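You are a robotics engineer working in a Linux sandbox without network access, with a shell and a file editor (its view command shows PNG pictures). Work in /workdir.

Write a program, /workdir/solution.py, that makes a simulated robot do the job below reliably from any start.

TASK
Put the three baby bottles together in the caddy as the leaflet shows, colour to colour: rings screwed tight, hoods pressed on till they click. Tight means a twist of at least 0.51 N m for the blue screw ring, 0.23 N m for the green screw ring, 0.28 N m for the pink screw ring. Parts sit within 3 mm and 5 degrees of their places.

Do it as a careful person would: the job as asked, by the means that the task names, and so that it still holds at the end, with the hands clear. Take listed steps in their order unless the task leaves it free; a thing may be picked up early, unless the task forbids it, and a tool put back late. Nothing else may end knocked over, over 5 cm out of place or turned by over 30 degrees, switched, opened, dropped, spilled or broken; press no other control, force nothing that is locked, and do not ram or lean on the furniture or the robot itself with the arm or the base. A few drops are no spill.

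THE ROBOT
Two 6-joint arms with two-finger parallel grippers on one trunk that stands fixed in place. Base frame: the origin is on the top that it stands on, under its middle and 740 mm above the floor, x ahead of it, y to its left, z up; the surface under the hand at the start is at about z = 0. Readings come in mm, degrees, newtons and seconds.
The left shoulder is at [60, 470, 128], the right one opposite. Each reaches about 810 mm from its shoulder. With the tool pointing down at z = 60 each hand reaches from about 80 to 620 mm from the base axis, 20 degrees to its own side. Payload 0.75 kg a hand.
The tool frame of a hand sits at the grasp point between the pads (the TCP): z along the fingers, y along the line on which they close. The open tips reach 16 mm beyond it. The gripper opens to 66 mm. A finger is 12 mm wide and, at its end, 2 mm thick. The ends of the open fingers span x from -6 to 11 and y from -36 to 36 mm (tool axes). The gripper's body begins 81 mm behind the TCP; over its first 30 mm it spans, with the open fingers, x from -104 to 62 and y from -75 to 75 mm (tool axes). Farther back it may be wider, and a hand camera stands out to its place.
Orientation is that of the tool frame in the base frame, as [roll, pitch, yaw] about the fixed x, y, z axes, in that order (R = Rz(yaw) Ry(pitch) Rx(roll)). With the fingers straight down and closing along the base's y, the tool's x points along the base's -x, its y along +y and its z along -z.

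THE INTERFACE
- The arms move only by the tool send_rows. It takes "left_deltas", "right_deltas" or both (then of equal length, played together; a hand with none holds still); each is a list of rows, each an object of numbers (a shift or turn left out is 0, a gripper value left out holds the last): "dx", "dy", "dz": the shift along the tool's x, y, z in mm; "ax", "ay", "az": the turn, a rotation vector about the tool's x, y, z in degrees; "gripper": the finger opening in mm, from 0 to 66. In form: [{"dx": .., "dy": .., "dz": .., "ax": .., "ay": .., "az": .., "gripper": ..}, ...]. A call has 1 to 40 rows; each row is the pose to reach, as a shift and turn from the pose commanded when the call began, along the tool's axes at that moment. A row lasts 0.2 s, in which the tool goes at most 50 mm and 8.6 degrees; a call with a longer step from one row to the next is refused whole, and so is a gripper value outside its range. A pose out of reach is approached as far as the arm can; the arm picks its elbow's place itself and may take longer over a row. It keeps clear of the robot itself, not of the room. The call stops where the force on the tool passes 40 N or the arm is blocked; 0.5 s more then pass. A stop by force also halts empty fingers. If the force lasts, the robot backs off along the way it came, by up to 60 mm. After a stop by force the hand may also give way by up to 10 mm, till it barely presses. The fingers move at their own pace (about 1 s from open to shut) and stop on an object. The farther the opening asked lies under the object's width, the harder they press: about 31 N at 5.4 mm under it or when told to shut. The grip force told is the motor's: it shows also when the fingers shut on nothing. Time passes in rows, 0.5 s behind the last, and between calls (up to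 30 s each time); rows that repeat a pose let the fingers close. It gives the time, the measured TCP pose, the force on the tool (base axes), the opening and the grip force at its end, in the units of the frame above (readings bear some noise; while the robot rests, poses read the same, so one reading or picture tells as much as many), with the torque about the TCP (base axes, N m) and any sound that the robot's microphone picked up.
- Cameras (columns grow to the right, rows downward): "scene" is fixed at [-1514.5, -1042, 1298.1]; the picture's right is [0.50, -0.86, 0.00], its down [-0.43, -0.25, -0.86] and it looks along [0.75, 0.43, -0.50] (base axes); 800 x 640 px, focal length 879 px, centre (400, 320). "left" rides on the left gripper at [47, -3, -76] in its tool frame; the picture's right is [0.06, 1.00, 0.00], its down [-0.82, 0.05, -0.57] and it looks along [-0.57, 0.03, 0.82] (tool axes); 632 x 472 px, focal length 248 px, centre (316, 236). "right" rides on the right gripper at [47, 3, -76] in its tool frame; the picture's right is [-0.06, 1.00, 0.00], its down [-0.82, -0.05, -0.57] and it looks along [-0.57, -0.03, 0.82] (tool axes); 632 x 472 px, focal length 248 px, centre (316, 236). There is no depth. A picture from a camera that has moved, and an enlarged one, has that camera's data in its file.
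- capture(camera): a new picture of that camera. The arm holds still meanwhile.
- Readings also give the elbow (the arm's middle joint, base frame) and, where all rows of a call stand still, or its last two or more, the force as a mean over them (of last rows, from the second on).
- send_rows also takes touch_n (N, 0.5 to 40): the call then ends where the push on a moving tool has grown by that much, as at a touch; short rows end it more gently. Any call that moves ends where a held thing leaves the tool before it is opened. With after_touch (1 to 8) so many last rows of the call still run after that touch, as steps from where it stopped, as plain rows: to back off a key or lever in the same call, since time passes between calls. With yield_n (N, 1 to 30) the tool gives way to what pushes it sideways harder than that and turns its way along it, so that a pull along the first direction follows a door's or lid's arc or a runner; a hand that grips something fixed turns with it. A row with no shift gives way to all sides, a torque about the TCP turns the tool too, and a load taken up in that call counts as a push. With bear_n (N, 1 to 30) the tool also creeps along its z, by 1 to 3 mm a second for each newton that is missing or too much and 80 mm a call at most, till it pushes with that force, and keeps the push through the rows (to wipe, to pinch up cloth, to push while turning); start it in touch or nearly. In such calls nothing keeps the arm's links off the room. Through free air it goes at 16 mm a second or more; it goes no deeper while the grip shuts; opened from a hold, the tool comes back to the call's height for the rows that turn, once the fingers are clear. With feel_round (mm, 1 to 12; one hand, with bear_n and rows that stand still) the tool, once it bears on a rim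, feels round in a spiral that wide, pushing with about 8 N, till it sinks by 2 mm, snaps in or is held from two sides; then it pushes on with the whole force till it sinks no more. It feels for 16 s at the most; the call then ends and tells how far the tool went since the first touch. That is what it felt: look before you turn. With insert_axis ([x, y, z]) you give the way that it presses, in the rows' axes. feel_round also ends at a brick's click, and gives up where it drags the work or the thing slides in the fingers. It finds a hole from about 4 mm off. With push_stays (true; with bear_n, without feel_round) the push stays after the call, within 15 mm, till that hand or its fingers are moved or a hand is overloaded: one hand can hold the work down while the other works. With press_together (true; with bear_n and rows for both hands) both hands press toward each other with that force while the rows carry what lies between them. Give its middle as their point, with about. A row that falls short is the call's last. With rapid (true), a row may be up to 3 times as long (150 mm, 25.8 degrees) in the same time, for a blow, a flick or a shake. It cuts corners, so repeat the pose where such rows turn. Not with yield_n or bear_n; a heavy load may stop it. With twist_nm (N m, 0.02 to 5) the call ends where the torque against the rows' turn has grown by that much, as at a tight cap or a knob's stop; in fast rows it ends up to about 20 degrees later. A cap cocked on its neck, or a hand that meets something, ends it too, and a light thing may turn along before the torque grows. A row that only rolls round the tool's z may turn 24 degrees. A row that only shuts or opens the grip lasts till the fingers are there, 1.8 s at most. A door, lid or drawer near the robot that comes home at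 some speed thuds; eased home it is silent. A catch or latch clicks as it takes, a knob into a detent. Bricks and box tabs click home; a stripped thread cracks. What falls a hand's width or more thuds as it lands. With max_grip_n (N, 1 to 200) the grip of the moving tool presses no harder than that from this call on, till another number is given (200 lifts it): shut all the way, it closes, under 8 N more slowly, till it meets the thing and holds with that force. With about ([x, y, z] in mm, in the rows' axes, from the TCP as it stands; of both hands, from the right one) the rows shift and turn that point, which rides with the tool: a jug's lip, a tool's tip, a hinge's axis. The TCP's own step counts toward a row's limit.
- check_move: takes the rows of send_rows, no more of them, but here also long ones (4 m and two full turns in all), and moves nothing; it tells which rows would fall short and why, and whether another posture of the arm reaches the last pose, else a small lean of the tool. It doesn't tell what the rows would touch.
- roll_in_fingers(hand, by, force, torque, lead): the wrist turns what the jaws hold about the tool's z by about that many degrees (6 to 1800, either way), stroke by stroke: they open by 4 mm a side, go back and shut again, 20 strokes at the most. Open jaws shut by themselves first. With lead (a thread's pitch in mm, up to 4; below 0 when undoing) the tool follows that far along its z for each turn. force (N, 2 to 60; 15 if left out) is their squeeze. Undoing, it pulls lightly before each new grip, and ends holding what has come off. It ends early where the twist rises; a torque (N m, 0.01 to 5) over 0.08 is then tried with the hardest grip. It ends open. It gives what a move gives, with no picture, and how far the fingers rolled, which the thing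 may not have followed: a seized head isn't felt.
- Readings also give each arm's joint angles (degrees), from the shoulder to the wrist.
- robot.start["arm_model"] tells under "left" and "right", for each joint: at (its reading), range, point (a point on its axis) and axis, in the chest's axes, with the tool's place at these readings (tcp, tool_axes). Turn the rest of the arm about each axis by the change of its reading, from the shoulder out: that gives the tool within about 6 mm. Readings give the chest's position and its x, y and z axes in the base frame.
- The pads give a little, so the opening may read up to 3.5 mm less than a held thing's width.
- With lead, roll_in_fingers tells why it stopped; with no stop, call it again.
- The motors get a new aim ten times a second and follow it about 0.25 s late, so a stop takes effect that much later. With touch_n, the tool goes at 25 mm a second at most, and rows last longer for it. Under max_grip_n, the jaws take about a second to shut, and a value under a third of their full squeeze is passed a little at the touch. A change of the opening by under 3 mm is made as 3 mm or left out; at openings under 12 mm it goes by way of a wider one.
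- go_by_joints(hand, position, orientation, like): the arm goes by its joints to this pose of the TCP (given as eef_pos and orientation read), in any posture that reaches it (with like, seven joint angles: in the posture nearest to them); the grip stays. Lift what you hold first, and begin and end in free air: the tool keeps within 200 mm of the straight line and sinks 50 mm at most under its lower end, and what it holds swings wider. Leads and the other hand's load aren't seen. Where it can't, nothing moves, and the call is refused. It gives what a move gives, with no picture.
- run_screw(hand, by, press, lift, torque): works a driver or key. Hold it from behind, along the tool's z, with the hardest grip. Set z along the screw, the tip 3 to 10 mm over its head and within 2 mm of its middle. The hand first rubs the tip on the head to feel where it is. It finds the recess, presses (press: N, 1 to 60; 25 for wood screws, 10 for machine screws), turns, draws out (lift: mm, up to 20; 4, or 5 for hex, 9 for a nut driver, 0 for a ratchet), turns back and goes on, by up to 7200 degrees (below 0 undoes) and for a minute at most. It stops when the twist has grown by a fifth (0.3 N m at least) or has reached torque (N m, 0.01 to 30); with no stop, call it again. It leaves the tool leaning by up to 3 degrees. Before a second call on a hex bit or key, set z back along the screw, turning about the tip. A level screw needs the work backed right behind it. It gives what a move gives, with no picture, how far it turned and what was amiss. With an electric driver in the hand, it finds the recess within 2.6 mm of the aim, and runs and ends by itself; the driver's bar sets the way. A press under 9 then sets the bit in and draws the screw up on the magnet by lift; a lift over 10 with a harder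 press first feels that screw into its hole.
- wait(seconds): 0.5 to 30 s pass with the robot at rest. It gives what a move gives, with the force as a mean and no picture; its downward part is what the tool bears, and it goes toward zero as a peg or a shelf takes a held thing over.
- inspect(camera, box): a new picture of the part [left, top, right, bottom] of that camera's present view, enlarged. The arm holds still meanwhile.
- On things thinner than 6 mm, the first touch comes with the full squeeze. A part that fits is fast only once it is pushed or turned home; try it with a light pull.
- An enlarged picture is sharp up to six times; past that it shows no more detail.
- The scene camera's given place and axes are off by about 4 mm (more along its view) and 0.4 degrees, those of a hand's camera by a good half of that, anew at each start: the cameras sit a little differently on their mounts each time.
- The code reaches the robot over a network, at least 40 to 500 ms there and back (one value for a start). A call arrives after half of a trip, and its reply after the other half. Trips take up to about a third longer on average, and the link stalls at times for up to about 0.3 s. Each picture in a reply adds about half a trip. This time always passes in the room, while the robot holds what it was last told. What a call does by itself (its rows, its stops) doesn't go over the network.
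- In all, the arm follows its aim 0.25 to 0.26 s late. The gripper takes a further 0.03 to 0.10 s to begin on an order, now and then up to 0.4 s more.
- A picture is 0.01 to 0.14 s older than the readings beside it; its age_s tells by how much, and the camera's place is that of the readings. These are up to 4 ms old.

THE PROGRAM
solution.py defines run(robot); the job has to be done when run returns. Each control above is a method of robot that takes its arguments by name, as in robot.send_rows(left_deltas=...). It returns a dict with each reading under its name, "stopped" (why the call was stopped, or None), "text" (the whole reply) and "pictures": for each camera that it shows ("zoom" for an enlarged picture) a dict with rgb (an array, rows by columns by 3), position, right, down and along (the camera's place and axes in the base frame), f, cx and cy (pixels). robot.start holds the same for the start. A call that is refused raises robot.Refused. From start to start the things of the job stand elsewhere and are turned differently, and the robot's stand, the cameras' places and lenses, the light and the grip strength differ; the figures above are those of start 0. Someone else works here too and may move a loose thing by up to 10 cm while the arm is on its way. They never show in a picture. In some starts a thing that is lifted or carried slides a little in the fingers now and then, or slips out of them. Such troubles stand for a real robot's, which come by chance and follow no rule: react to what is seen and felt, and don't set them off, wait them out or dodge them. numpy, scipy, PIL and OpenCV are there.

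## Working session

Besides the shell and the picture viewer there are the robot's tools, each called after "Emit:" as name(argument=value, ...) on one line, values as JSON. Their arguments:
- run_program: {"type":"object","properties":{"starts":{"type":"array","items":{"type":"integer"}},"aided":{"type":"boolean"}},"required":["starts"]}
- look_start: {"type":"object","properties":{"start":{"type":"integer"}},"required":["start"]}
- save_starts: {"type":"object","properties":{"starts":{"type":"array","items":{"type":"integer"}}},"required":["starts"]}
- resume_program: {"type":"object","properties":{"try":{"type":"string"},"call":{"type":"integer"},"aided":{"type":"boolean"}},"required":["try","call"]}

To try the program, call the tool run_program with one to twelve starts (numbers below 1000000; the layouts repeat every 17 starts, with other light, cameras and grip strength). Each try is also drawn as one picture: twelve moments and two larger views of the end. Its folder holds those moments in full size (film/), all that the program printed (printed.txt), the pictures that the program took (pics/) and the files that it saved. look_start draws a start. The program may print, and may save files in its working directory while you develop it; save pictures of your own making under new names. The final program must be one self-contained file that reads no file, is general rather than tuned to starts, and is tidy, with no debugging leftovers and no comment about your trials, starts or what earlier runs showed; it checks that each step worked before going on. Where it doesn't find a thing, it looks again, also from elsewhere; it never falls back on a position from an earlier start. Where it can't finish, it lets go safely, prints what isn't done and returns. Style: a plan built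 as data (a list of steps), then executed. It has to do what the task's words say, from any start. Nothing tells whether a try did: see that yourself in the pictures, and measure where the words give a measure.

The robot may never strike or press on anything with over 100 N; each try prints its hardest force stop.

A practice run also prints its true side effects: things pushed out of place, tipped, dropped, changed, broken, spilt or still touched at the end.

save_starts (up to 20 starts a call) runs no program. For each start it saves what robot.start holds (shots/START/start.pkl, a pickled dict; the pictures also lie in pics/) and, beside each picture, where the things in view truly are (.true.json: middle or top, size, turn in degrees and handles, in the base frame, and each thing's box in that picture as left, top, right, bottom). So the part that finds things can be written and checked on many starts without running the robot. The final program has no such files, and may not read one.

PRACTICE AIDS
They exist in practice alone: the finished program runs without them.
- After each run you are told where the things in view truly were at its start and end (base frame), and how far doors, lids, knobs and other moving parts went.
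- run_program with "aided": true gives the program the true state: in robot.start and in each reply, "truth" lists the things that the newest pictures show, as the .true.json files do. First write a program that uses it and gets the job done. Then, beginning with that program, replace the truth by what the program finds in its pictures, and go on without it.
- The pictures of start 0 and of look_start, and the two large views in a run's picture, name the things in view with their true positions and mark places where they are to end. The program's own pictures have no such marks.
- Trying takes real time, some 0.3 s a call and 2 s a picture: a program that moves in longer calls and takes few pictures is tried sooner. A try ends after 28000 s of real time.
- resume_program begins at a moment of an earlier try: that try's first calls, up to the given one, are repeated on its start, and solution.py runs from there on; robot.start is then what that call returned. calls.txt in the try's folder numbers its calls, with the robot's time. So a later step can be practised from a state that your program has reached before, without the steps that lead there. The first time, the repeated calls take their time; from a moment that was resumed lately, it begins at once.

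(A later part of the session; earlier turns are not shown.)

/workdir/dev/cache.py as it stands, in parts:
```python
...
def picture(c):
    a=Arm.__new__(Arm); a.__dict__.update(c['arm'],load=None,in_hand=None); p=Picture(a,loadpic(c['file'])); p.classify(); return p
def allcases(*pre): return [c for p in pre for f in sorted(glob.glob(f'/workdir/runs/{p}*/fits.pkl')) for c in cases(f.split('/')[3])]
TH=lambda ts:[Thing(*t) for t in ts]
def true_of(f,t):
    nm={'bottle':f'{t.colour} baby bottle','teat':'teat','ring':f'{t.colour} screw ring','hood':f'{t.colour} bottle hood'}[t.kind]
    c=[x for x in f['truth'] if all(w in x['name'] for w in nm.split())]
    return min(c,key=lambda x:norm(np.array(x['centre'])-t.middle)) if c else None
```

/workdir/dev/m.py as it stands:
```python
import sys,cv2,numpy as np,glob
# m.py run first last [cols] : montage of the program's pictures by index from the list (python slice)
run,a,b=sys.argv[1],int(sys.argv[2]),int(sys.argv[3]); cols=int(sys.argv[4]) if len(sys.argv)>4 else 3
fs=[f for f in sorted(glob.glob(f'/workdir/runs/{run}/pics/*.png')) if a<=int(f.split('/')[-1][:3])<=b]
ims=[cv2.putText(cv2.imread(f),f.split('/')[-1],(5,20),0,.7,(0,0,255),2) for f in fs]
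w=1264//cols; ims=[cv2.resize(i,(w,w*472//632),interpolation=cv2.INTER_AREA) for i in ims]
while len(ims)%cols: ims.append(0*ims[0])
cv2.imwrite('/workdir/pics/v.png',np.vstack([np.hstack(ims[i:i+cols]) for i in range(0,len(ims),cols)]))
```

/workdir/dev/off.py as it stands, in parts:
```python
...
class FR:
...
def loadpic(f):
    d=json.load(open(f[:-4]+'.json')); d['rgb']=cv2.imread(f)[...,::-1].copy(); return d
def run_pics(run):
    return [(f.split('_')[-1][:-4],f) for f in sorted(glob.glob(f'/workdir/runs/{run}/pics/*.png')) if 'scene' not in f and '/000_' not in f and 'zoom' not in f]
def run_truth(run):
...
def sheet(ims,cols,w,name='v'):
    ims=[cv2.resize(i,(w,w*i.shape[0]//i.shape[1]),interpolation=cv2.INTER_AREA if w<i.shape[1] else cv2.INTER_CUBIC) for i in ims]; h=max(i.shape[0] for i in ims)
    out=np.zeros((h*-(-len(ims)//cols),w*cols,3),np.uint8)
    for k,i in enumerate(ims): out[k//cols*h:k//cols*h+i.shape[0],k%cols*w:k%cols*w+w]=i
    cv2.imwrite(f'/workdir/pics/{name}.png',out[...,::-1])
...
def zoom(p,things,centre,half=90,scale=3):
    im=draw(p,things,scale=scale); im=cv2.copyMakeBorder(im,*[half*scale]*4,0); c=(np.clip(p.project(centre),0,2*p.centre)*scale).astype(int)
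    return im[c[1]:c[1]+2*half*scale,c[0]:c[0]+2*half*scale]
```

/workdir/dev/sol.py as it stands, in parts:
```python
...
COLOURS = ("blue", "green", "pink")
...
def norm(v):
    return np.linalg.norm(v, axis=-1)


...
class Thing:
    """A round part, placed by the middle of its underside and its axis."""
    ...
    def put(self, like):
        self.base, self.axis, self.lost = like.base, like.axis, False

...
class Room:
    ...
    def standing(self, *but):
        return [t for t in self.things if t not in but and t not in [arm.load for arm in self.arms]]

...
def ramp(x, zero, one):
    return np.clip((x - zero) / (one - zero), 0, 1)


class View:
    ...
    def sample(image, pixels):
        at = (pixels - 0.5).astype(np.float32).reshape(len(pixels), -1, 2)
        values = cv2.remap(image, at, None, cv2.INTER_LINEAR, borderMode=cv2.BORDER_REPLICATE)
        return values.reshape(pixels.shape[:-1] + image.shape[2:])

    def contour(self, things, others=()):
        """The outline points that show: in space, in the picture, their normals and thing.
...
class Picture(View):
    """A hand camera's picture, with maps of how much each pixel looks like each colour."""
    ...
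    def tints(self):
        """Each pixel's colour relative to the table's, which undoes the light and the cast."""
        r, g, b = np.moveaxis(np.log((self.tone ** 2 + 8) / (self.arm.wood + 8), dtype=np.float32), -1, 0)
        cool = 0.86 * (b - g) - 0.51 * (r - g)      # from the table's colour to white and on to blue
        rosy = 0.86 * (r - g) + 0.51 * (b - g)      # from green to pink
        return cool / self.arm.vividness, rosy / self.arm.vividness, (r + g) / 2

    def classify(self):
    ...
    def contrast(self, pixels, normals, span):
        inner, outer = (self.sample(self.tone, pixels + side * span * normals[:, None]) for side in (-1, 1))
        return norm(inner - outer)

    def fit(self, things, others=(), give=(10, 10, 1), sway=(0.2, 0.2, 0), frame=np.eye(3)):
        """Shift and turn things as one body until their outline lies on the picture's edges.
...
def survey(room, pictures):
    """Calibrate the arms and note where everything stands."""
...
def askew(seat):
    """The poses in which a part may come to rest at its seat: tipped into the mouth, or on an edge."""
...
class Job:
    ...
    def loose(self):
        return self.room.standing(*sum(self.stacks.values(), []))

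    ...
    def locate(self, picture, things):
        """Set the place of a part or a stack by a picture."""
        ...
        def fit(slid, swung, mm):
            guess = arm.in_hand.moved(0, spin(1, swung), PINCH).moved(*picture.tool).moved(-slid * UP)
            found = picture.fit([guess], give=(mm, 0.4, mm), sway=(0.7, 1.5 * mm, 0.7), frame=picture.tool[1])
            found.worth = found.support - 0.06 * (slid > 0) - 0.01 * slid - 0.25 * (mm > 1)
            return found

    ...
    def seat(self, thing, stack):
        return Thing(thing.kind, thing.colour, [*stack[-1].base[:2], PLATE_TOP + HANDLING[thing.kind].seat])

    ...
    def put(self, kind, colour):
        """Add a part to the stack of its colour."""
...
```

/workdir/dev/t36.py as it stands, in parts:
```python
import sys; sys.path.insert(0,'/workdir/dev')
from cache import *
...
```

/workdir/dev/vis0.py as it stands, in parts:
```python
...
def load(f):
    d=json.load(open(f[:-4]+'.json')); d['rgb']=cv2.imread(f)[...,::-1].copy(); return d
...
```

View /workdir/pics/v.png

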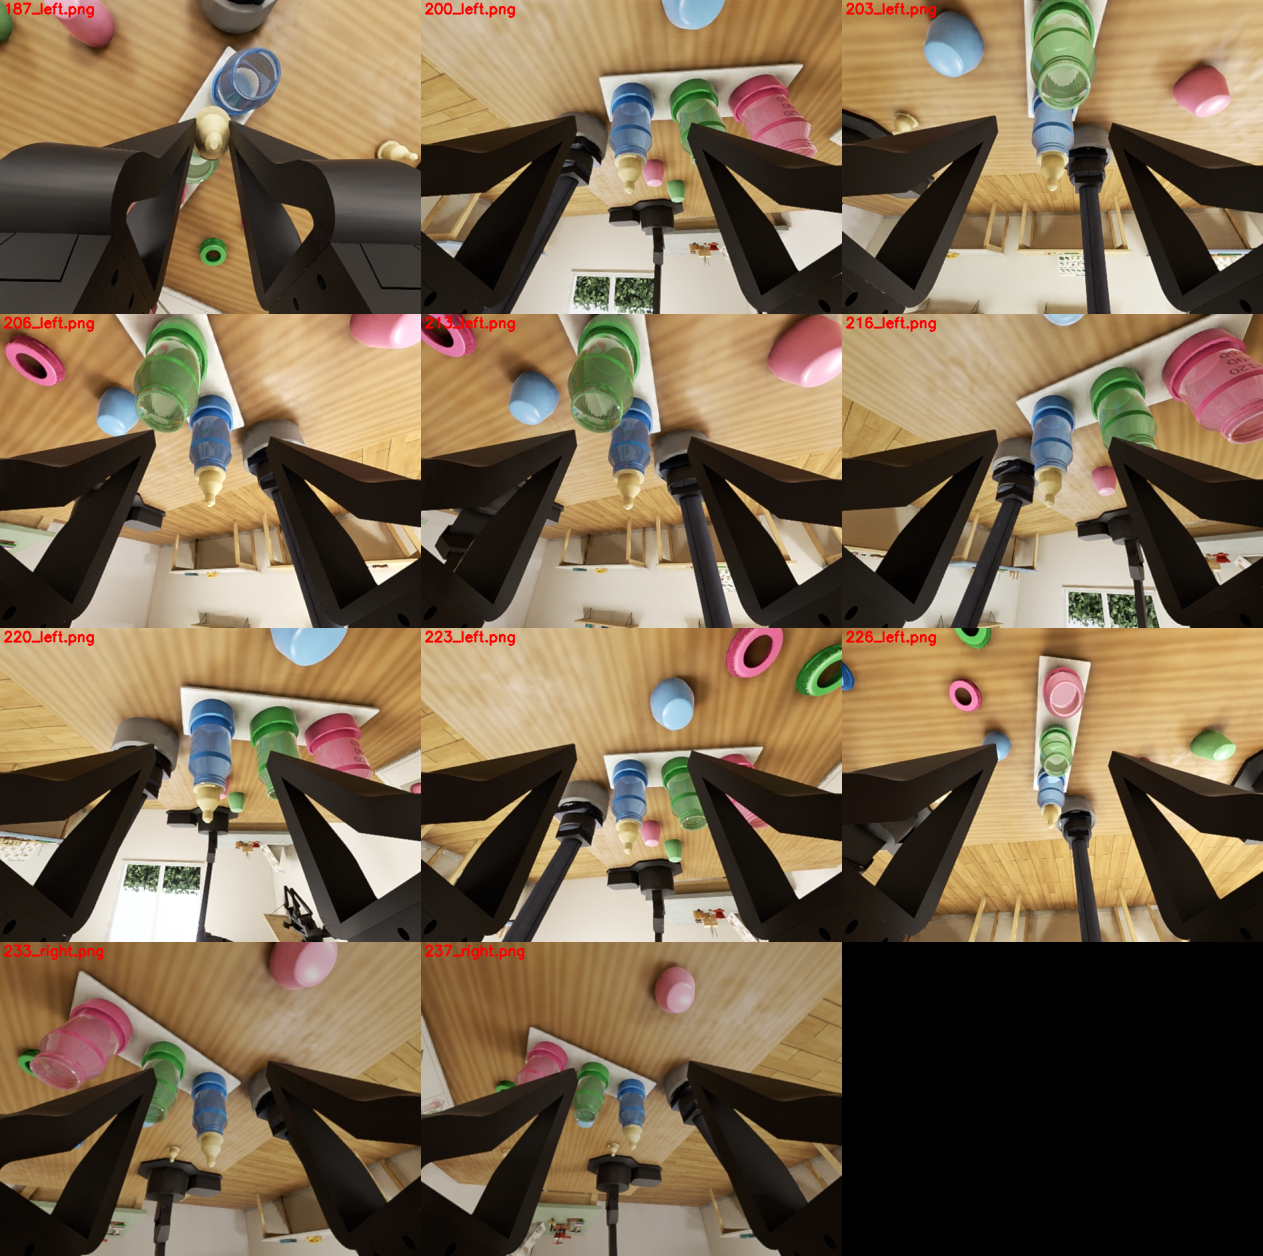

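Emit:
save_starts(starts=[210,213,214,215,218,220])

```text
shots/210: start.pkl, pics/000_scene.true.json, pics/000_right.true.json, pics/000_left.true.json
shots/213: start.pkl, pics/000_scene.true.json, pics/000_right.true.json, pics/000_left.true.json
shots/214: start.pkl, pics/000_scene.true.json, pics/000_right.true.json, pics/000_left.true.json
shots/215: start.pkl, pics/000_scene.true.json, pics/000_right.true.json, pics/000_left.true.json
shots/218: start.pkl, pics/000_scene.true.json, pics/000_right.true.json, pics/000_left.true.json
shots/220: start.pkl, pics/000_scene.true.json, pics/000_right.true.json, pics/000_left.true.json
```

```bash
cd /workdir; cat > dev/un.py <<'E'
import sys; sys.path.insert(0,'/workdir/dev')
from off import *
import os
def unaided(run):
    """job after the survey of an unaided run"""
    n=int(run.split('start')[1]); job=Job(FR(n)); fn=f'/tmp/un_{run}.pkl'
    if not os.path.exists(fn):
        P=[Picture(job.arms[h=='right'],loadpic(f)) for h,f in run_pics(run)[:16]]
        survey(job.room,P)
        pickle.dump(([{k:v for k,v in a.__dict__.items() if k!='robot'} for a in job.arms],[(t.kind,t.colour,t.base,t.axis) for t in job.room.things],job.room.leaflet),open(fn,'wb'))
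    A,T,job.room.leaflet=pickle.load(open(fn,'rb')); job.room.floor=0
    for a,d in zip(job.arms,A): a.__dict__.update(d)
    job.room.things=[Thing(*t) for t in T]; job.stacks={t.colour:[t] for t in job.room.things if t.kind=='cup'}
    return job
def upic(job,run,n,gap=66):
    f=glob.glob(f'/workdir/runs/{run}/pics/{n:03d}_*.png')[0]; a=job.arms['right' in f.split('/')[-1]]; a.gap=gap
    p=Picture(a,loadpic(f)); p.classify(); return p
def stackup(job,kind,colour,near=None):
    st=job.stacks[colour]; t=min((t for t in job.loose() if t.kind==kind and t.colour in(colour,'cream')),key=lambda t:norm(t.base-st[0].base))
    t.put(job.seat(t,st)); st.append(t); return t
E
cat > /tmp/a.py <<'E'
import sys; sys.path.insert(0,'/workdir/dev')
from un import *
run='059_start210'; job=unaided(run)
for c in COLOURS: stackup(job,'bottle',c)
top=stackup(job,'teat','blue'); st=job.stacks['blue']; ims=[]
for n in (200,203,206,213,216,220,233):
    p=upic(job,run,n); job.locate(p,st)
    f=p.fit([top],job.room.standing(top),give=(1,1,4),sway=(3,3,0))
    print(n,round(f.support,2),round(f.seen,2),f.thing.middle-top.middle,round(f.thing.tilt,1),top.middle)
    ims.append(zoom(p,[f.thing],top.middle,45,4))
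sheet(ims,4,330)
E
python3 /tmp/a.py
```

```text
200 0.55 0.92 [-1.  -0.2 -0. ] 0.6 [112.9  46.2 132.5]
203 0.69 0.94 [-0.9 -0.1  0.9] 0.1 [113.5  45.3 132.5]
206 0.64 0.97 [-0.9 -0.4  0. ] 0.7 [112.7  44.9 132.5]
213 0.6 0.9 [-0.3 -0.5  0.7] 0.6 [112.5  44.8 132.5]
216 0.58 0.92 [-0.5 -0.1  0. ] 2.0 [112.6  46.4 132.5]
220 0.62 0.84 [-0.9 -0.1  0.6] 2.7 [112.9  46.6 132.5]
233 0.68 0.91 [-0.9 -0.3 -0.3] 0.1 [113.5  45.9 132.5]
```

View /workdir/pics/v.png

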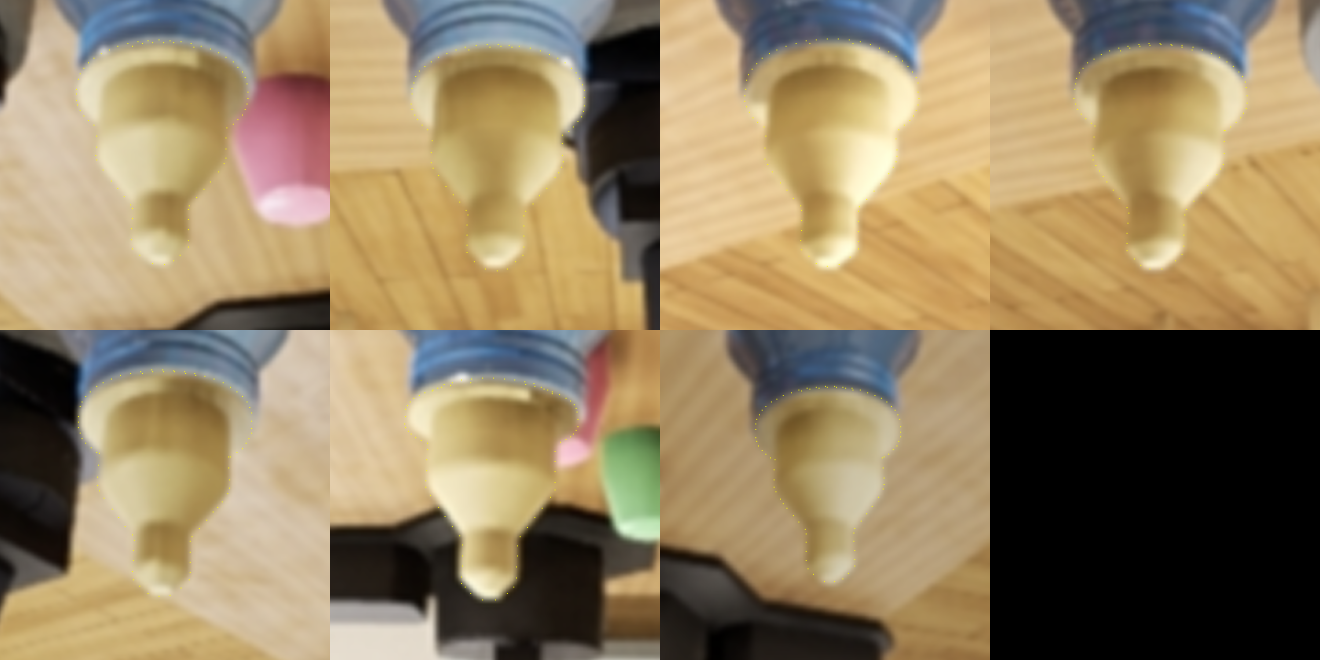

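```bash
cd /workdir; cat > /tmp/a.py <<'E'
import sys; sys.path.insert(0,'/workdir/dev')
from un import *
np.set_printoptions(precision=2)
run='059_start210'; job=unaided(run)
print([(a.wood,a.vividness) for a in job.arms])
for c in COLOURS: stackup(job,'bottle',c)
top=stackup(job,'teat','blue'); st=job.stacks['blue']; ims=[]
for n in (200,203,206,213,216,220,233):
    p=upic(job,run,n); job.locate(p,st)
    f=p.fit([top],job.room.standing(top),give=(1,1,4),sway=(3,3,0))
    _,px,nr,_,_=p.contour([f.thing]); c,r,l=[p.sample(np.float32(t),px-2*nr) for t in p.tints()]
    print(n,'cool',np.percentile(c,[10,50,90]),'rosy',np.percentile(r,[10,50,90]),'light',np.percentile(l,[10,50,90]),'cream',p.sample(p.maps['cream'],px-2*nr).mean().round(2),'contrast',np.percentile(p.contrast(px,nr,2),[10,30,50,90]),np.percentile(p.contrast(px,nr,.75),[10,30,50,90]))
E
python3 /tmp/a.py; python3 dev/m.py 059_start213 150 260 4; ls runs/059_start213/pics/*.png | sed -n 30,60p | xargs -n1 basename | tr '\n' ' '
```

```text
[(array([186.47, 146.85,  89.76], dtype=float32), np.float32(1.0777739)), (array([151.61, 117.25,  71.78], dtype=float32), np.float32(1.0274172))]
200 cool [0.03 0.21 0.34] rosy [-0.06 -0.03  0.01] light [-0.14  0.11  0.31] cream 0.77 contrast [0.46 1.17 1.73 3.79] [0.21 0.52 0.82 1.73]
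203 cool [0.06 0.22 0.32] rosy [-0.06 -0.02 -0.  ] light [-0.08  0.19  0.32] cream 0.83 contrast [0.52 1.3  2.11 6.83] [0.22 0.62 1.03 3.04]
206 cool [0.03 0.23 0.34] rosy [-0.06 -0.02  0.  ] light [-0.04  0.23  0.41] cream 0.77 contrast [0.65 1.47 2.57 5.23] [0.26 0.65 1.24 2.82]
213 cool [0.06 0.18 0.31] rosy [-0.05 -0.01 -0.  ] light [-0.08  0.16  0.35] cream 0.84 contrast [0.47 1.32 2.21 5.78] [0.25 0.68 1.12 3.08]
216 cool [0.02 0.25 0.34] rosy [-0.06 -0.02  0.  ] light [-0.13  0.08  0.26] cream 0.75 contrast [0.43 1.12 2.23 5.11] [0.2  0.5  0.99 2.7 ]
220 cool [0.01 0.22 0.32] rosy [-0.05 -0.03 -0.  ] light [-0.2   0.15  0.34] cream 0.8 contrast [ 0.76  1.86  3.15 12.19] [0.32 0.76 1.3  5.88]
233 cool [0.   0.23 0.35] rosy [-0.07 -0.03 -0.02] light [-0.    0.22  0.41] cream 0.74 contrast [0.61 1.44 2.2  5.35] [0.28 0.7  1.09 2.65]
146_right.png 161_right.png 167_left.png 170_left.png 179_left.png 194_left.png 197_left.png 200_left.png 207_left.png 210_left.png 214_left.png 219_left.png 222_left.png 232_left.png 244_left.png 247_left.png 250_left.png 259_left.png 271_left.png 275_left.png 278_left.png 289_left.png 302_left.png 305_left.png 308_left.png 316_left.png 331_left.png 334_left.png 394_left.png 398_left.png 401_left.png 
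```

View /workdir/pics/v.png

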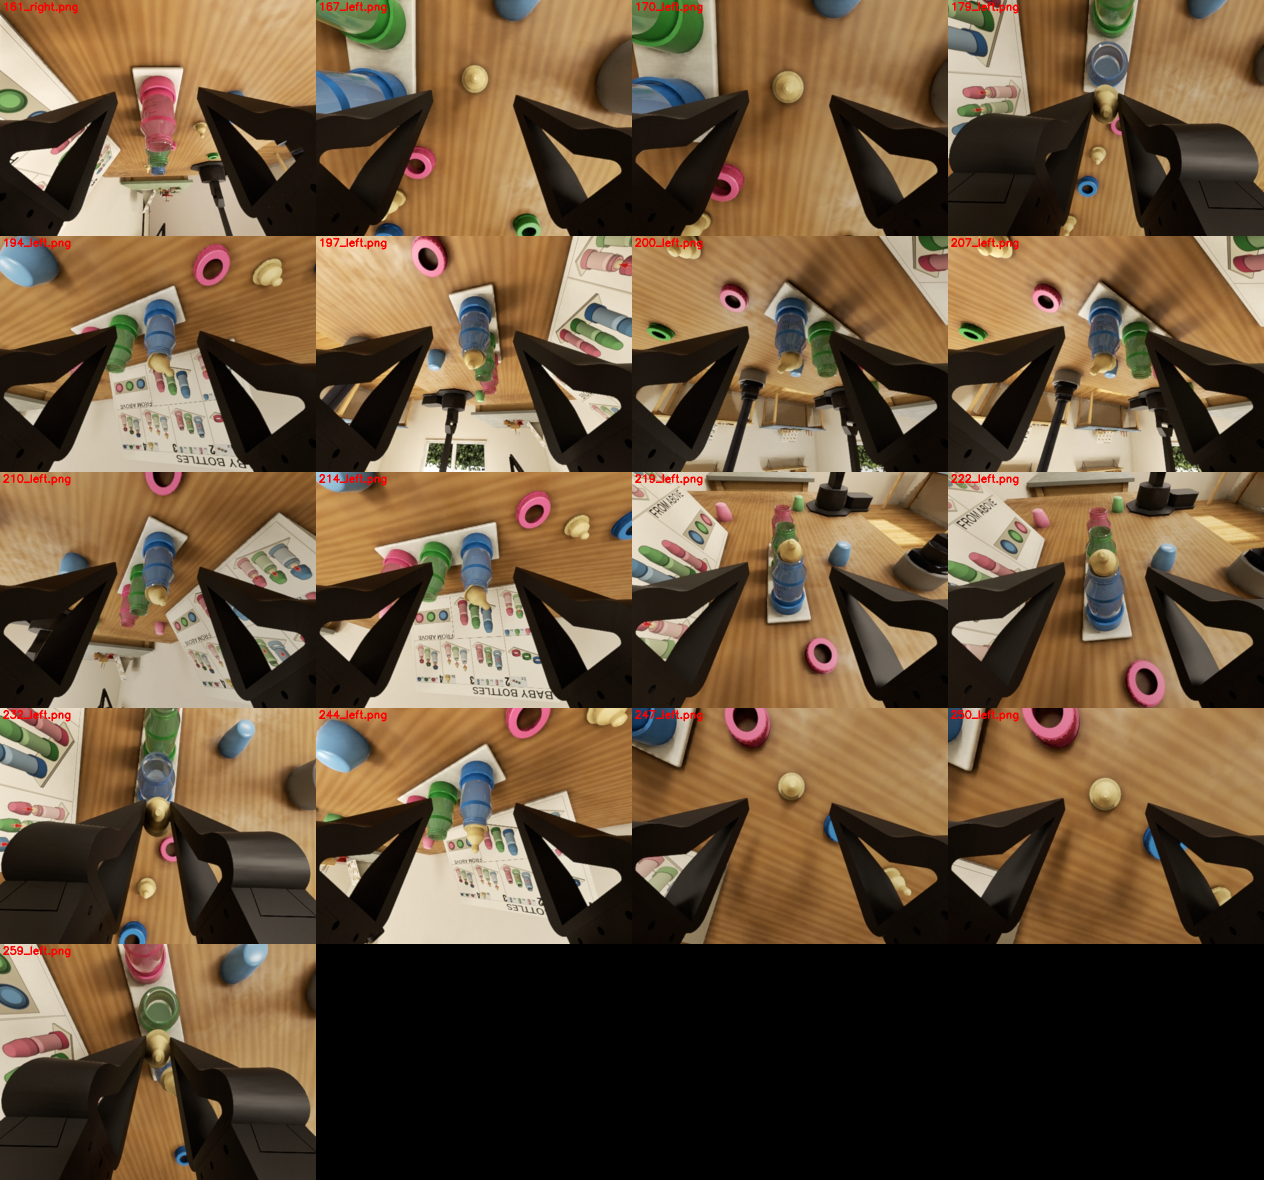

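```bash
cd /workdir; ls runs | awk -F_ '{print $1}' | uniq -c | tail -22 | tr '\n' ' '; cat > dev/t32.py <<'E'
import sys; sys.path.insert(0,'/workdir/dev')
from cache import *
from un import *
rows=[]
for c in allcases('04','050','051','052','053','054','055'):
    for f in c['fits']:
        if f['who']=='check_top' and f['things'][-1][0]=='teat':
            top=TH(f['things'])[-1]; t=true_of(f,top)
            ok=t is not None and t['tilt']<5 and norm(np.array(t['centre'])-top.middle)<6
            rows.append((c,f['things'],f['others'],ok,t and t['tilt'],t and norm(np.array(t['centre'])-top.middle)))
print(len(rows),sum(r[3] for r in rows))
# unaided cases
T=lambda t:(t.kind,t.colour,t.base,t.axis,t.dent)
for run,ns,ok in (('059_start210',(200,203,206,213,216,220,233),True),('059_start213',(194,197,200,207,210,214),False),('059_start213',(244,),True)):
    job=unaided(run)
    for c in COLOURS: stackup(job,'bottle',c)
    top=stackup(job,'teat','blue'); st=job.stacks['blue']
    for n in ns:
        p=upic(job,run,n); job.locate(p,st)
        c=dict(run=run,n=n,file=glob.glob(f'/workdir/runs/{run}/pics/{n:03d}_*.png')[0],arm={k:v for k,v in p.arm.__dict__.items() if k!='robot'})
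        rows.append((c,[T(top)],[T(t) for t in job.room.standing(top)],ok,None,None))
for r in rows: r[0].pop('fits',0) if False else None
pickle.dump([({k:v for k,v in r[0].items() if k!='fits'},*r[1:]) for r in rows],open('/tmp/teatchecks.pkl','wb'))
E
python3 dev/t32.py; cat > dev/t33.py <<'E'
import sys; sys.path.insert(0,'/workdir/dev')
from cache import *
rows=pickle.load(open('/tmp/teatchecks.pkl','rb'))
good=[];bad=[]
for c,th,ot,ok,tilt,d in rows:
    p=picture(c); top=TH(th)[-1]
    f=p.fit([top],TH(ot),give=(1,1,4),sway=(3,3,0)); off=f.thing.middle-top.middle
    geo=f.thing.tilt<6 and norm(off[:2])<3 and -5<off[2]<3
    (good if ok else bad).append((round(f.support,2),geo,c['run'],c['n'],tilt,d and round(d)))
s=np.array([g[0] for g in good]); print('good',len(s),np.percentile(s,[0,2,5,10,25,50,75]).round(2).tolist(),'geo fails',sum(not g[1] for g in good))
print([(float(g[0]),*g[2:4]) for g in sorted(good)[:14]])
for b in sorted(bad)[::-1][:16]: print(b)
E
time python3 dev/t33.py
```

```text
      1 038       1 039       1 040       1 041       1 042      12 043       1 044       1 045       6 046       1 047       1 048       1 049       6 050       6 051       1 052       1 053       1 054       4 055       1 056       1 057       1 058       6 059 108 66
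good 74 [0.55, 0.59, 0.63, 0.69, 0.75, 0.81, 0.89] geo fails 0
[(0.55, '059_start210', 200), (0.58, '059_start210', 216), (0.6, '059_start210', 213), (0.62, '059_start210', 220), (0.64, '059_start210', 206), (0.67, '046_start127', 163), (0.68, '059_start210', 233), (0.69, '050_start142', 195), (0.69, '050_start148', 205), (0.69, '059_start210', 203), (0.7, '055_start162', 284), (0.71, '051_start143', 224), (0.72, '043_start113', 265), (0.72, '055_start162', 287)]
(np.float64(0.95), np.True_, '051_start145', 185, 0, 7)
(np.float64(0.95), np.True_, '051_start141', 191, 0, 8)
(np.float64(0.93), np.True_, '050_start140', 192, 0, 7)
(np.float64(0.92), np.True_, '051_start141', 167, 0, 9)
(np.float64(0.89), np.True_, '055_start150', 238, 0, 7)
(np.float64(0.88), np.True_, '055_start162', 256, 0, 7)
(np.float64(0.88), np.True_, '050_start140', 217, 0, 6)
(np.float64(0.87), np.True_, '051_start141', 217, 0, 6)
(np.float64(0.87), np.True_, '043_start102', 191, 0, 7)
(np.float64(0.86), np.False_, '043_start108', 198, 10, 3)
(np.float64(0.85), np.False_, '043_start108', 195, 10, 3)
(np.float64(0.83), np.True_, '050_start140', 168, 0, 6)
(np.float64(0.82), np.False_, '043_start108', 192, 10, 2)
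(np.float64(0.78), np.True_, '055_start152', 228, 0, 7)
(np.float64(0.78), np.False_, '043_start113', 196, 8, 2)
(np.float64(0.76), np.True_, '050_start137', 261, 0, 7)
real	0m6.703s
user	0m6.581s
sys	0m0.137s
```

```bash
cd /workdir; cat > dev/t33.py <<'E'
import sys; sys.path.insert(0,'/workdir/dev')
from cache import *
rows=pickle.load(open('/tmp/teatchecks.pkl','rb'))
good=[];bad=[]
for c,th,ot,ok,tilt,d in rows:
    ok=ok or (tilt is not None and tilt<3 and d<14)
    p=picture(c); top=TH(th)[-1]
    f=p.fit([top],TH(ot),give=(1,1,4),sway=(3,3,0)); off=f.thing.middle-top.middle
    geo=bool(f.thing.tilt<6 and norm(off[:2])<3 and -5<off[2]<3)
    (good if ok else bad).append((round(float(f.support),2),geo,c['run'],c['n'],tilt,d and round(d)))
s=np.array([g[0] for g in good]); print('good',len(s),np.percentile(s,[0,2,5,10,25,50,75]).round(2).tolist(),'geo fails',sum(not g[1] for g in good))
print([(float(g[0]),*g[2:4]) for g in sorted(good)[:12]])
for b in sorted(bad)[::-1][:26]: print(b)
E
python3 dev/t33.py
```

```text
good 89 [0.55, 0.6, 0.63, 0.69, 0.76, 0.82, 0.89] geo fails 0
[(0.55, '059_start210', 200), (0.58, '059_start210', 216), (0.6, '050_start137', 161), (0.6, '059_start210', 213), (0.62, '059_start210', 220), (0.64, '059_start210', 206), (0.67, '046_start127', 163), (0.68, '059_start210', 233), (0.69, '050_start142', 195), (0.69, '050_start148', 205), (0.69, '059_start210', 203), (0.7, '043_start103', 202)]
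(0.86, False, '043_start108', 198, 10, 3)
(0.85, False, '043_start108', 195, 10, 3)
(0.82, False, '043_start108', 192, 10, 2)
(0.78, False, '043_start113', 196, 8, 2)
(0.72, False, '043_start113', 202, 8, 2)
(0.71, False, '043_start113', 199, 8, 2)
(0.67, False, '043_start103', 171, 32, 8)
(0.62, False, '051_start147', 175, 73, 13)
(0.6, True, '051_start145', 253, 76, 14)
(0.59, True, '059_start213', 197, None, None)
(0.58, True, '050_start137', 191, 45, 8)
(0.57, False, '059_start213', 210, None, None)
(0.57, False, '051_start145', 217, 45, 13)
(0.56, True, '051_start145', 250, 76, 13)
(0.55, False, '046_start119', 219, 37, 6)
(0.53, True, '050_start137', 194, 45, 7)
(0.52, False, '046_start119', 222, 37, 5)
(0.52, False, '043_start103', 165, 32, 7)
(0.51, True, '059_start213', 194, None, None)
(0.5, False, '051_start147', 181, 73, 14)
(0.49, False, '059_start213', 207, None, None)
(0.48, False, '051_start145', 214, 45, 13)
(0.46, True, '051_start147', 178, 73, 14)
(0.46, False, '043_start103', 168, 32, 7)
(0.45, True, '059_start213', 200, None, None)
(0.45, False, '050_start136', 172, 35, 5)
```

```bash
cd /workdir; cat > dev/t34.py <<'E'
import sys; sys.path.insert(0,'/workdir/dev')
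from cache import *
rows=pickle.load(open('/tmp/teatchecks.pkl','rb'))
cl=Picture.classify
def variant(a,b):
    def classify(s):
        cl(s); cool,rosy,light=s.tints()
        s.maps['cream']=ramp(abs(rosy + 0.05), 0.22, 0.14) * ramp(cool, a, b) * ramp(light, -2.6, -2)
    Picture.classify=classify
for a,b in ((.36,.26),(.42,.32),(.5,.4)):
    variant(a,b); good=[];bad=[]
    for c,th,ot,ok,tilt,d in rows:
        ok=ok or (tilt is not None and tilt<3 and d<14)
        p=picture(c); top=TH(th)[-1]
        f=p.fit([top],TH(ot),give=(1,1,4),sway=(3,3,0)); off=f.thing.middle-top.middle
        geo=bool(f.thing.tilt<6 and norm(off[:2])<3 and -5<off[2]<3)
        if ok: good.append(f.support*geo)
        elif geo: bad.append(f.support)
    print(a,b,'good',np.percentile(good,[0,2,5,10,25,50,75]).round(2).tolist(),'bad',np.sort(bad)[::-1].round(2).tolist())
variant(.36,.26)
groups={}
for r in rows: groups.setdefault((r[0]['run'],r[0].get('step',r[0]['n']>206)),[]).append(r)
for k,g in groups.items():
    if len(g)<2: continue
    S=[]
    for c,th,ot,ok,tilt,d in g[:3]:
        p=picture(c); top=TH(th)[-1]; poses=list(askew(top))
        S.append([p.fit([pose],TH(ot),give=(1,1,1),sway=(2,2,2)).support for pose in poses])
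    S=np.mean(S,0); T=np.array([round(x.tilt) for x in poses])
    print(k,len(g),g[0][3:],{int(t):round(float(S[T==t].max()),2) for t in np.unique(T)})
E
time python3 dev/t34.py
```

```text
0.36 0.26 good [0.55, 0.59, 0.63, 0.69, 0.76, 0.82, 0.89] bad [0.6, 0.59, 0.58, 0.56, 0.53, 0.51, 0.46, 0.45]
0.42 0.32 good [0.72, 0.75, 0.77, 0.8, 0.85, 0.89, 0.92] bad [0.61, 0.59, 0.59, 0.56, 0.53, 0.51, 0.5, 0.5, 0.48, 0.41]
0.5 0.4 good [0.7, 0.74, 0.78, 0.82, 0.86, 0.9, 0.93] bad [0.63, 0.6, 0.58, 0.57, 0.53, 0.51, 0.5, 0.48, 0.47, 0.43]
('043_start103', 4.0) 3 (False, 32, np.float64(6.597821504768565)) {0: 0.49, 15: 0.58, 30: 0.79, 45: 0.56, 60: 0.61, 75: 0.61, 90: 0.55}
('043_start108', 5.0) 4 (np.True_, 0, np.float64(2.1028715889418597)) {0: 0.79, 15: 0.79, 30: 0.55, 45: 0.61, 60: 0.57, 75: 0.57, 90: 0.56}
('043_start113', 5.0) 4 (np.True_, 0, np.float64(1.3322574464292134)) {0: 0.76, 15: 0.7, 30: 0.59, 45: 0.52, 60: 0.52, 75: 0.53, 90: 0.48}
('043_start113', 6.0) 2 (np.True_, 0, np.float64(1.9129336873026412)) {0: 0.82, 15: 0.73, 30: 0.6, 45: 0.6, 60: 0.59, 75: 0.48, 90: 0.56}
('046_start119', 6.0) 4 (np.True_, 0, np.float64(5.827218438696548)) {0: 0.63, 15: 0.66, 30: 0.76, 45: 0.77, 60: 0.68, 75: 0.56, 90: 0.58}
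('050_start136', 4.0) 3 (False, 35, np.float64(4.6710120217568765)) {0: 0.38, 15: 0.52, 30: 0.62, 45: 0.51, 60: 0.45, 75: 0.47, 90: 0.57}
('050_start137', 5.0) 4 (np.True_, 0, np.float64(5.4377309095297734)) {0: 0.64, 15: 0.61, 30: 0.6, 45: 0.54, 60: 0.45, 75: 0.52, 90: 0.47}
('050_start142', 5.0) 2 (np.True_, 0, np.float64(1.6160758287832313)) {0: 0.72, 15: 0.65, 30: 0.59, 45: 0.56, 60: 0.48, 75: 0.47, 90: 0.49}
('050_start148', 5.0) 2 (np.True_, 0, np.float64(4.643338703843606)) {0: 0.79, 15: 0.72, 30: 0.54, 45: 0.66, 60: 0.59, 75: 0.56, 90: 0.5}
('051_start145', 6.0) 4 (np.False_, 0, np.float64(6.8230715516983205)) {0: 0.61, 15: 0.67, 30: 0.64, 45: 0.67, 60: 0.61, 75: 0.53, 90: 0.56}
('051_start145', 6.1) 3 (False, 76, np.float64(12.882425298343314)) {0: 0.44, 15: 0.5, 30: 0.51, 45: 0.54, 60: 0.67, 75: 0.85, 90: 0.61}
('051_start147', 4.0) 3 (False, 73, np.float64(12.942549070081604)) {0: 0.39, 15: 0.49, 30: 0.56, 45: 0.68, 60: 0.62, 75: 0.76, 90: 0.64}
('053_start147', 6.0) 2 (np.True_, 0, np.float64(1.0042323387075036)) {0: 0.91, 15: 0.84, 30: 0.71, 45: 0.81, 60: 0.7, 75: 0.64, 90: 0.63}
('055_start162', 6.0) 2 (np.False_, 0, np.float64(6.722066068699898)) {0: 0.74, 15: 0.67, 30: 0.53, 45: 0.55, 60: 0.51, 75: 0.54, 90: 0.57}
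('059_start210', False) 3 (True, None, None) {0: 0.61, 15: 0.6, 30: 0.55, 45: 0.46, 60: 0.44, 75: 0.47, 90: 0.47}
('059_start210', True) 4 (True, None, None) {0: 0.57, 15: 0.58, 30: 0.52, 45: 0.46, 60: 0.44, 75: 0.46, 90: 0.46}
('059_start213', False) 3 (False, None, None) {0: 0.49, 15: 0.52, 30: 0.73, 45: 0.72, 60: 0.58, 75: 0.54, 90: 0.4}
('059_start213', True) 4 (False, None, None) {0: 0.42, 15: 0.54, 30: 0.72, 45: 0.66, 60: 0.61, 75: 0.51, 90: 0.45}
real	2m19.910s
user	2m19.309s
sys	0m0.740s
```

```bash
cd /workdir; cat dev/t31.py | head -30; for r in 214 215 218 220; do echo $r; grep -n -i -E "stop|heard|thud" runs/059_start$r/calls.txt | head -5; ls runs/059_start$r/pics/*.png | xargs -n1 basename | sed 's/_left.png/L/;s/_right.png/R/' | tail -n +20| tr '\n' ' '; echo; done; head -70 runs/059_start214/calls.txt | tail -8
```

```text
import pickle,sys,glob,re,numpy as np
sys.path.insert(0,'/workdir/dev'); from sol import *
np.set_printoptions(precision=1,suppress=True,floatmode='fixed',sign=' ')
arr=lambda s:np.array(s.replace(',',' ').split(),float)
rows=[]
for d in sorted(sum((glob.glob(f'/workdir/runs/{p}*') for p in sys.argv[1:]),[])):
    L={e['n']:e for e in pickle.load(open(d+'/log.pkl','rb'))}; s=open(d+'/printed.txt').read()
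    for m in re.finditer(r"\[(\d+)\] fit teat locate[^\n]*-> \[([^\]]*)\] tilt \S+ \| \[([^\]]*)\][^\n]*\n  \[(\d+)\] picked teat (\w+) lean (\S+) gap (\S+) \| \[([^\]]*)\] yaw \S+ tilt (\d+)(.*?)placed teat at [^\n]*tilt (\d+)",s,re.S):
        if '\n' in m.group(2) or int(m.group(9))>10: continue
        seg=m.group(10); h=m.group(5)
        ld=re.findall(r"\] load \[([^\]]*)\]",seg); tl=re.findall(r"see_load.*\| \[([^\]]*)\]",seg); b=re.findall(r"\[(\d+)\] fit bottle locate sup (\S+) seen (\S+).*-> \[([^\]]*)\] tilt \S+ \| \[([^\]]*)\]",seg); dn=re.findall(r"\[(\d+)\] down",seg)
        if not b or not dn: continue
        fr=lambda n:(lambda R:(lambda f:np.array([f,np.cross(UP,f),UP]))(unit(np.cross(UP,R[:,1]))*np.sign(np.cross(UP,R[:,1])@-R[:,0])))(Rotation.from_euler('xyz',L[n]['reply'][h+'_orientation'],degrees=True).as_matrix())
        n=int(dn[0])-1; M=fr(n); T=L[n]['reply']['truth']; bt=arr(b[-1][4])
        te=min((np.array(t['centre']) for t in T if 'teat' in t['name']),key=lambda c:norm(c-bt-80*UP))
        err=M@(te-bt); el=M@(arr(ld[-1])-arr(tl[-1])); eb=M@(arr(b[-1][3])-bt); ep=fr(int(m.group(4)))@(arr(m.group(2))-arr(m.group(3)))
        rows.append((int(m.group(6)),f"{d[-12:]} {n} {h[0]} lean {m.group(6):>3} err {err[:2]} rel {eb-el} load {el} bottle {eb} sup {b[-1][1]} {b[-1][2]} pick {ep[:2]} tilt {m.group(11)}"))
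for r in sorted(rows): print(r[1])
214
072R 076R 087R 106R 109R 113R 122R 137R 141R 144R 155R 177R 181R 184R 193R 204R 211L 214L 223L 240L 243L 246L 255L 268L 271L 274L 286L 289L 292L 302L 313L 319R 381R 386L 389L 397L 409L 416R 461R 467L 470L 479L 495L 501R 562R 565R 568R 576R 588R 591R 600R 603R 606R 614R 624R 627R 640R 643R 646R 654R 664R 668R 678R 
215
072R 075R 085R 099R 105L 108L 118L 134L 139R 143R 153R 166R 170R 173R 188R 201R 207L 216R 223R 226R 235R 250R 255L 259L 267L 282L 287L 290L 300L 312L 320R 371R 376L 379L 391L 406L 413R 466R 471L 474L 483L 496L 501R 582R 586R 589R 597R 608R 611R 620R 623R 626R 634R 644R 647R 656R 659R 662R 671R 682R 689L 700L 
218
070R 074R 084R 099R 103R 106R 116R 131R 134R 137R 149R 161R 167L 174L 180R 183R 192R 202R 208L 211L 221L 232L 235L 239L 248L 262L 265L 268L 277L 290L 293L 355L 359L 362L 371L 384L 391R 442R 447L 450L 459L 471L 478R 525R 528R 531R 540R 554R 560L 569L 574R 577R 589R 604R 607R 620R 623R 626R 634R 646R 649R 659R 
220
072R 075R 085R 099R 102R 106R 115R 135R 138R 141R 152R 165R 169R 172R 181R 194R 199L 203L 212L 223L 226L 229L 238L 248L 254R 257R 263R 266R 275R 287R 291R 339R 345L 349L 357L 369L 376R 425R 428R 431R 440R 450R 453R 504R 508R 511R 523R 534R 537R 546R 549R 552R 561R 572R 576R 579R 588R 591R 594R 603R 614R 619R 622R 633R 
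63 99.8 s send_rows
64 101.2 s send_rows
65 102.5 s send_rows
66 103.7 s send_rows
67 105.8 s send_rows
68 107.6 s send_rows
69 108.4 s check_move
70 111.4 s send_rows
```

```bash
cd /workdir; cat > dev/m.py <<'E'
import sys,cv2,numpy as np,glob
# m.py cols run:first:last ... : montage of the program's pictures
cols=int(sys.argv[1]); fs=[]
for x in sys.argv[2:]:
    run,a,b=x.split(':'); run=glob.glob('/workdir/runs/'+run.replace('_','_start'))[0]
    fs+=[f for f in sorted(glob.glob(f'{run}/pics/*.png')) if int(a)<=int(f.split('/')[-1][:-4].split('_')[0])<=int(b)]
ims=[cv2.putText(cv2.imread(f),f.split('start')[1].replace('pics/','')[:-4],(5,25),0,.9,(0,0,255),2) for f in fs]
w=1264//cols; ims=[cv2.resize(i,(w,w*472//632),interpolation=cv2.INTER_AREA) for i in ims]
while len(ims)%cols: ims.append(0*ims[0])
cv2.imwrite('/workdir/pics/v.png',np.vstack([np.hstack(ims[i:i+cols]) for i in range(0,len(ims),cols)]))
E
python3 dev/m.py 4 059_214:271:292 059_215:207:226 059_218:167:183 059_220:254:266
```

```text
(no output)
```

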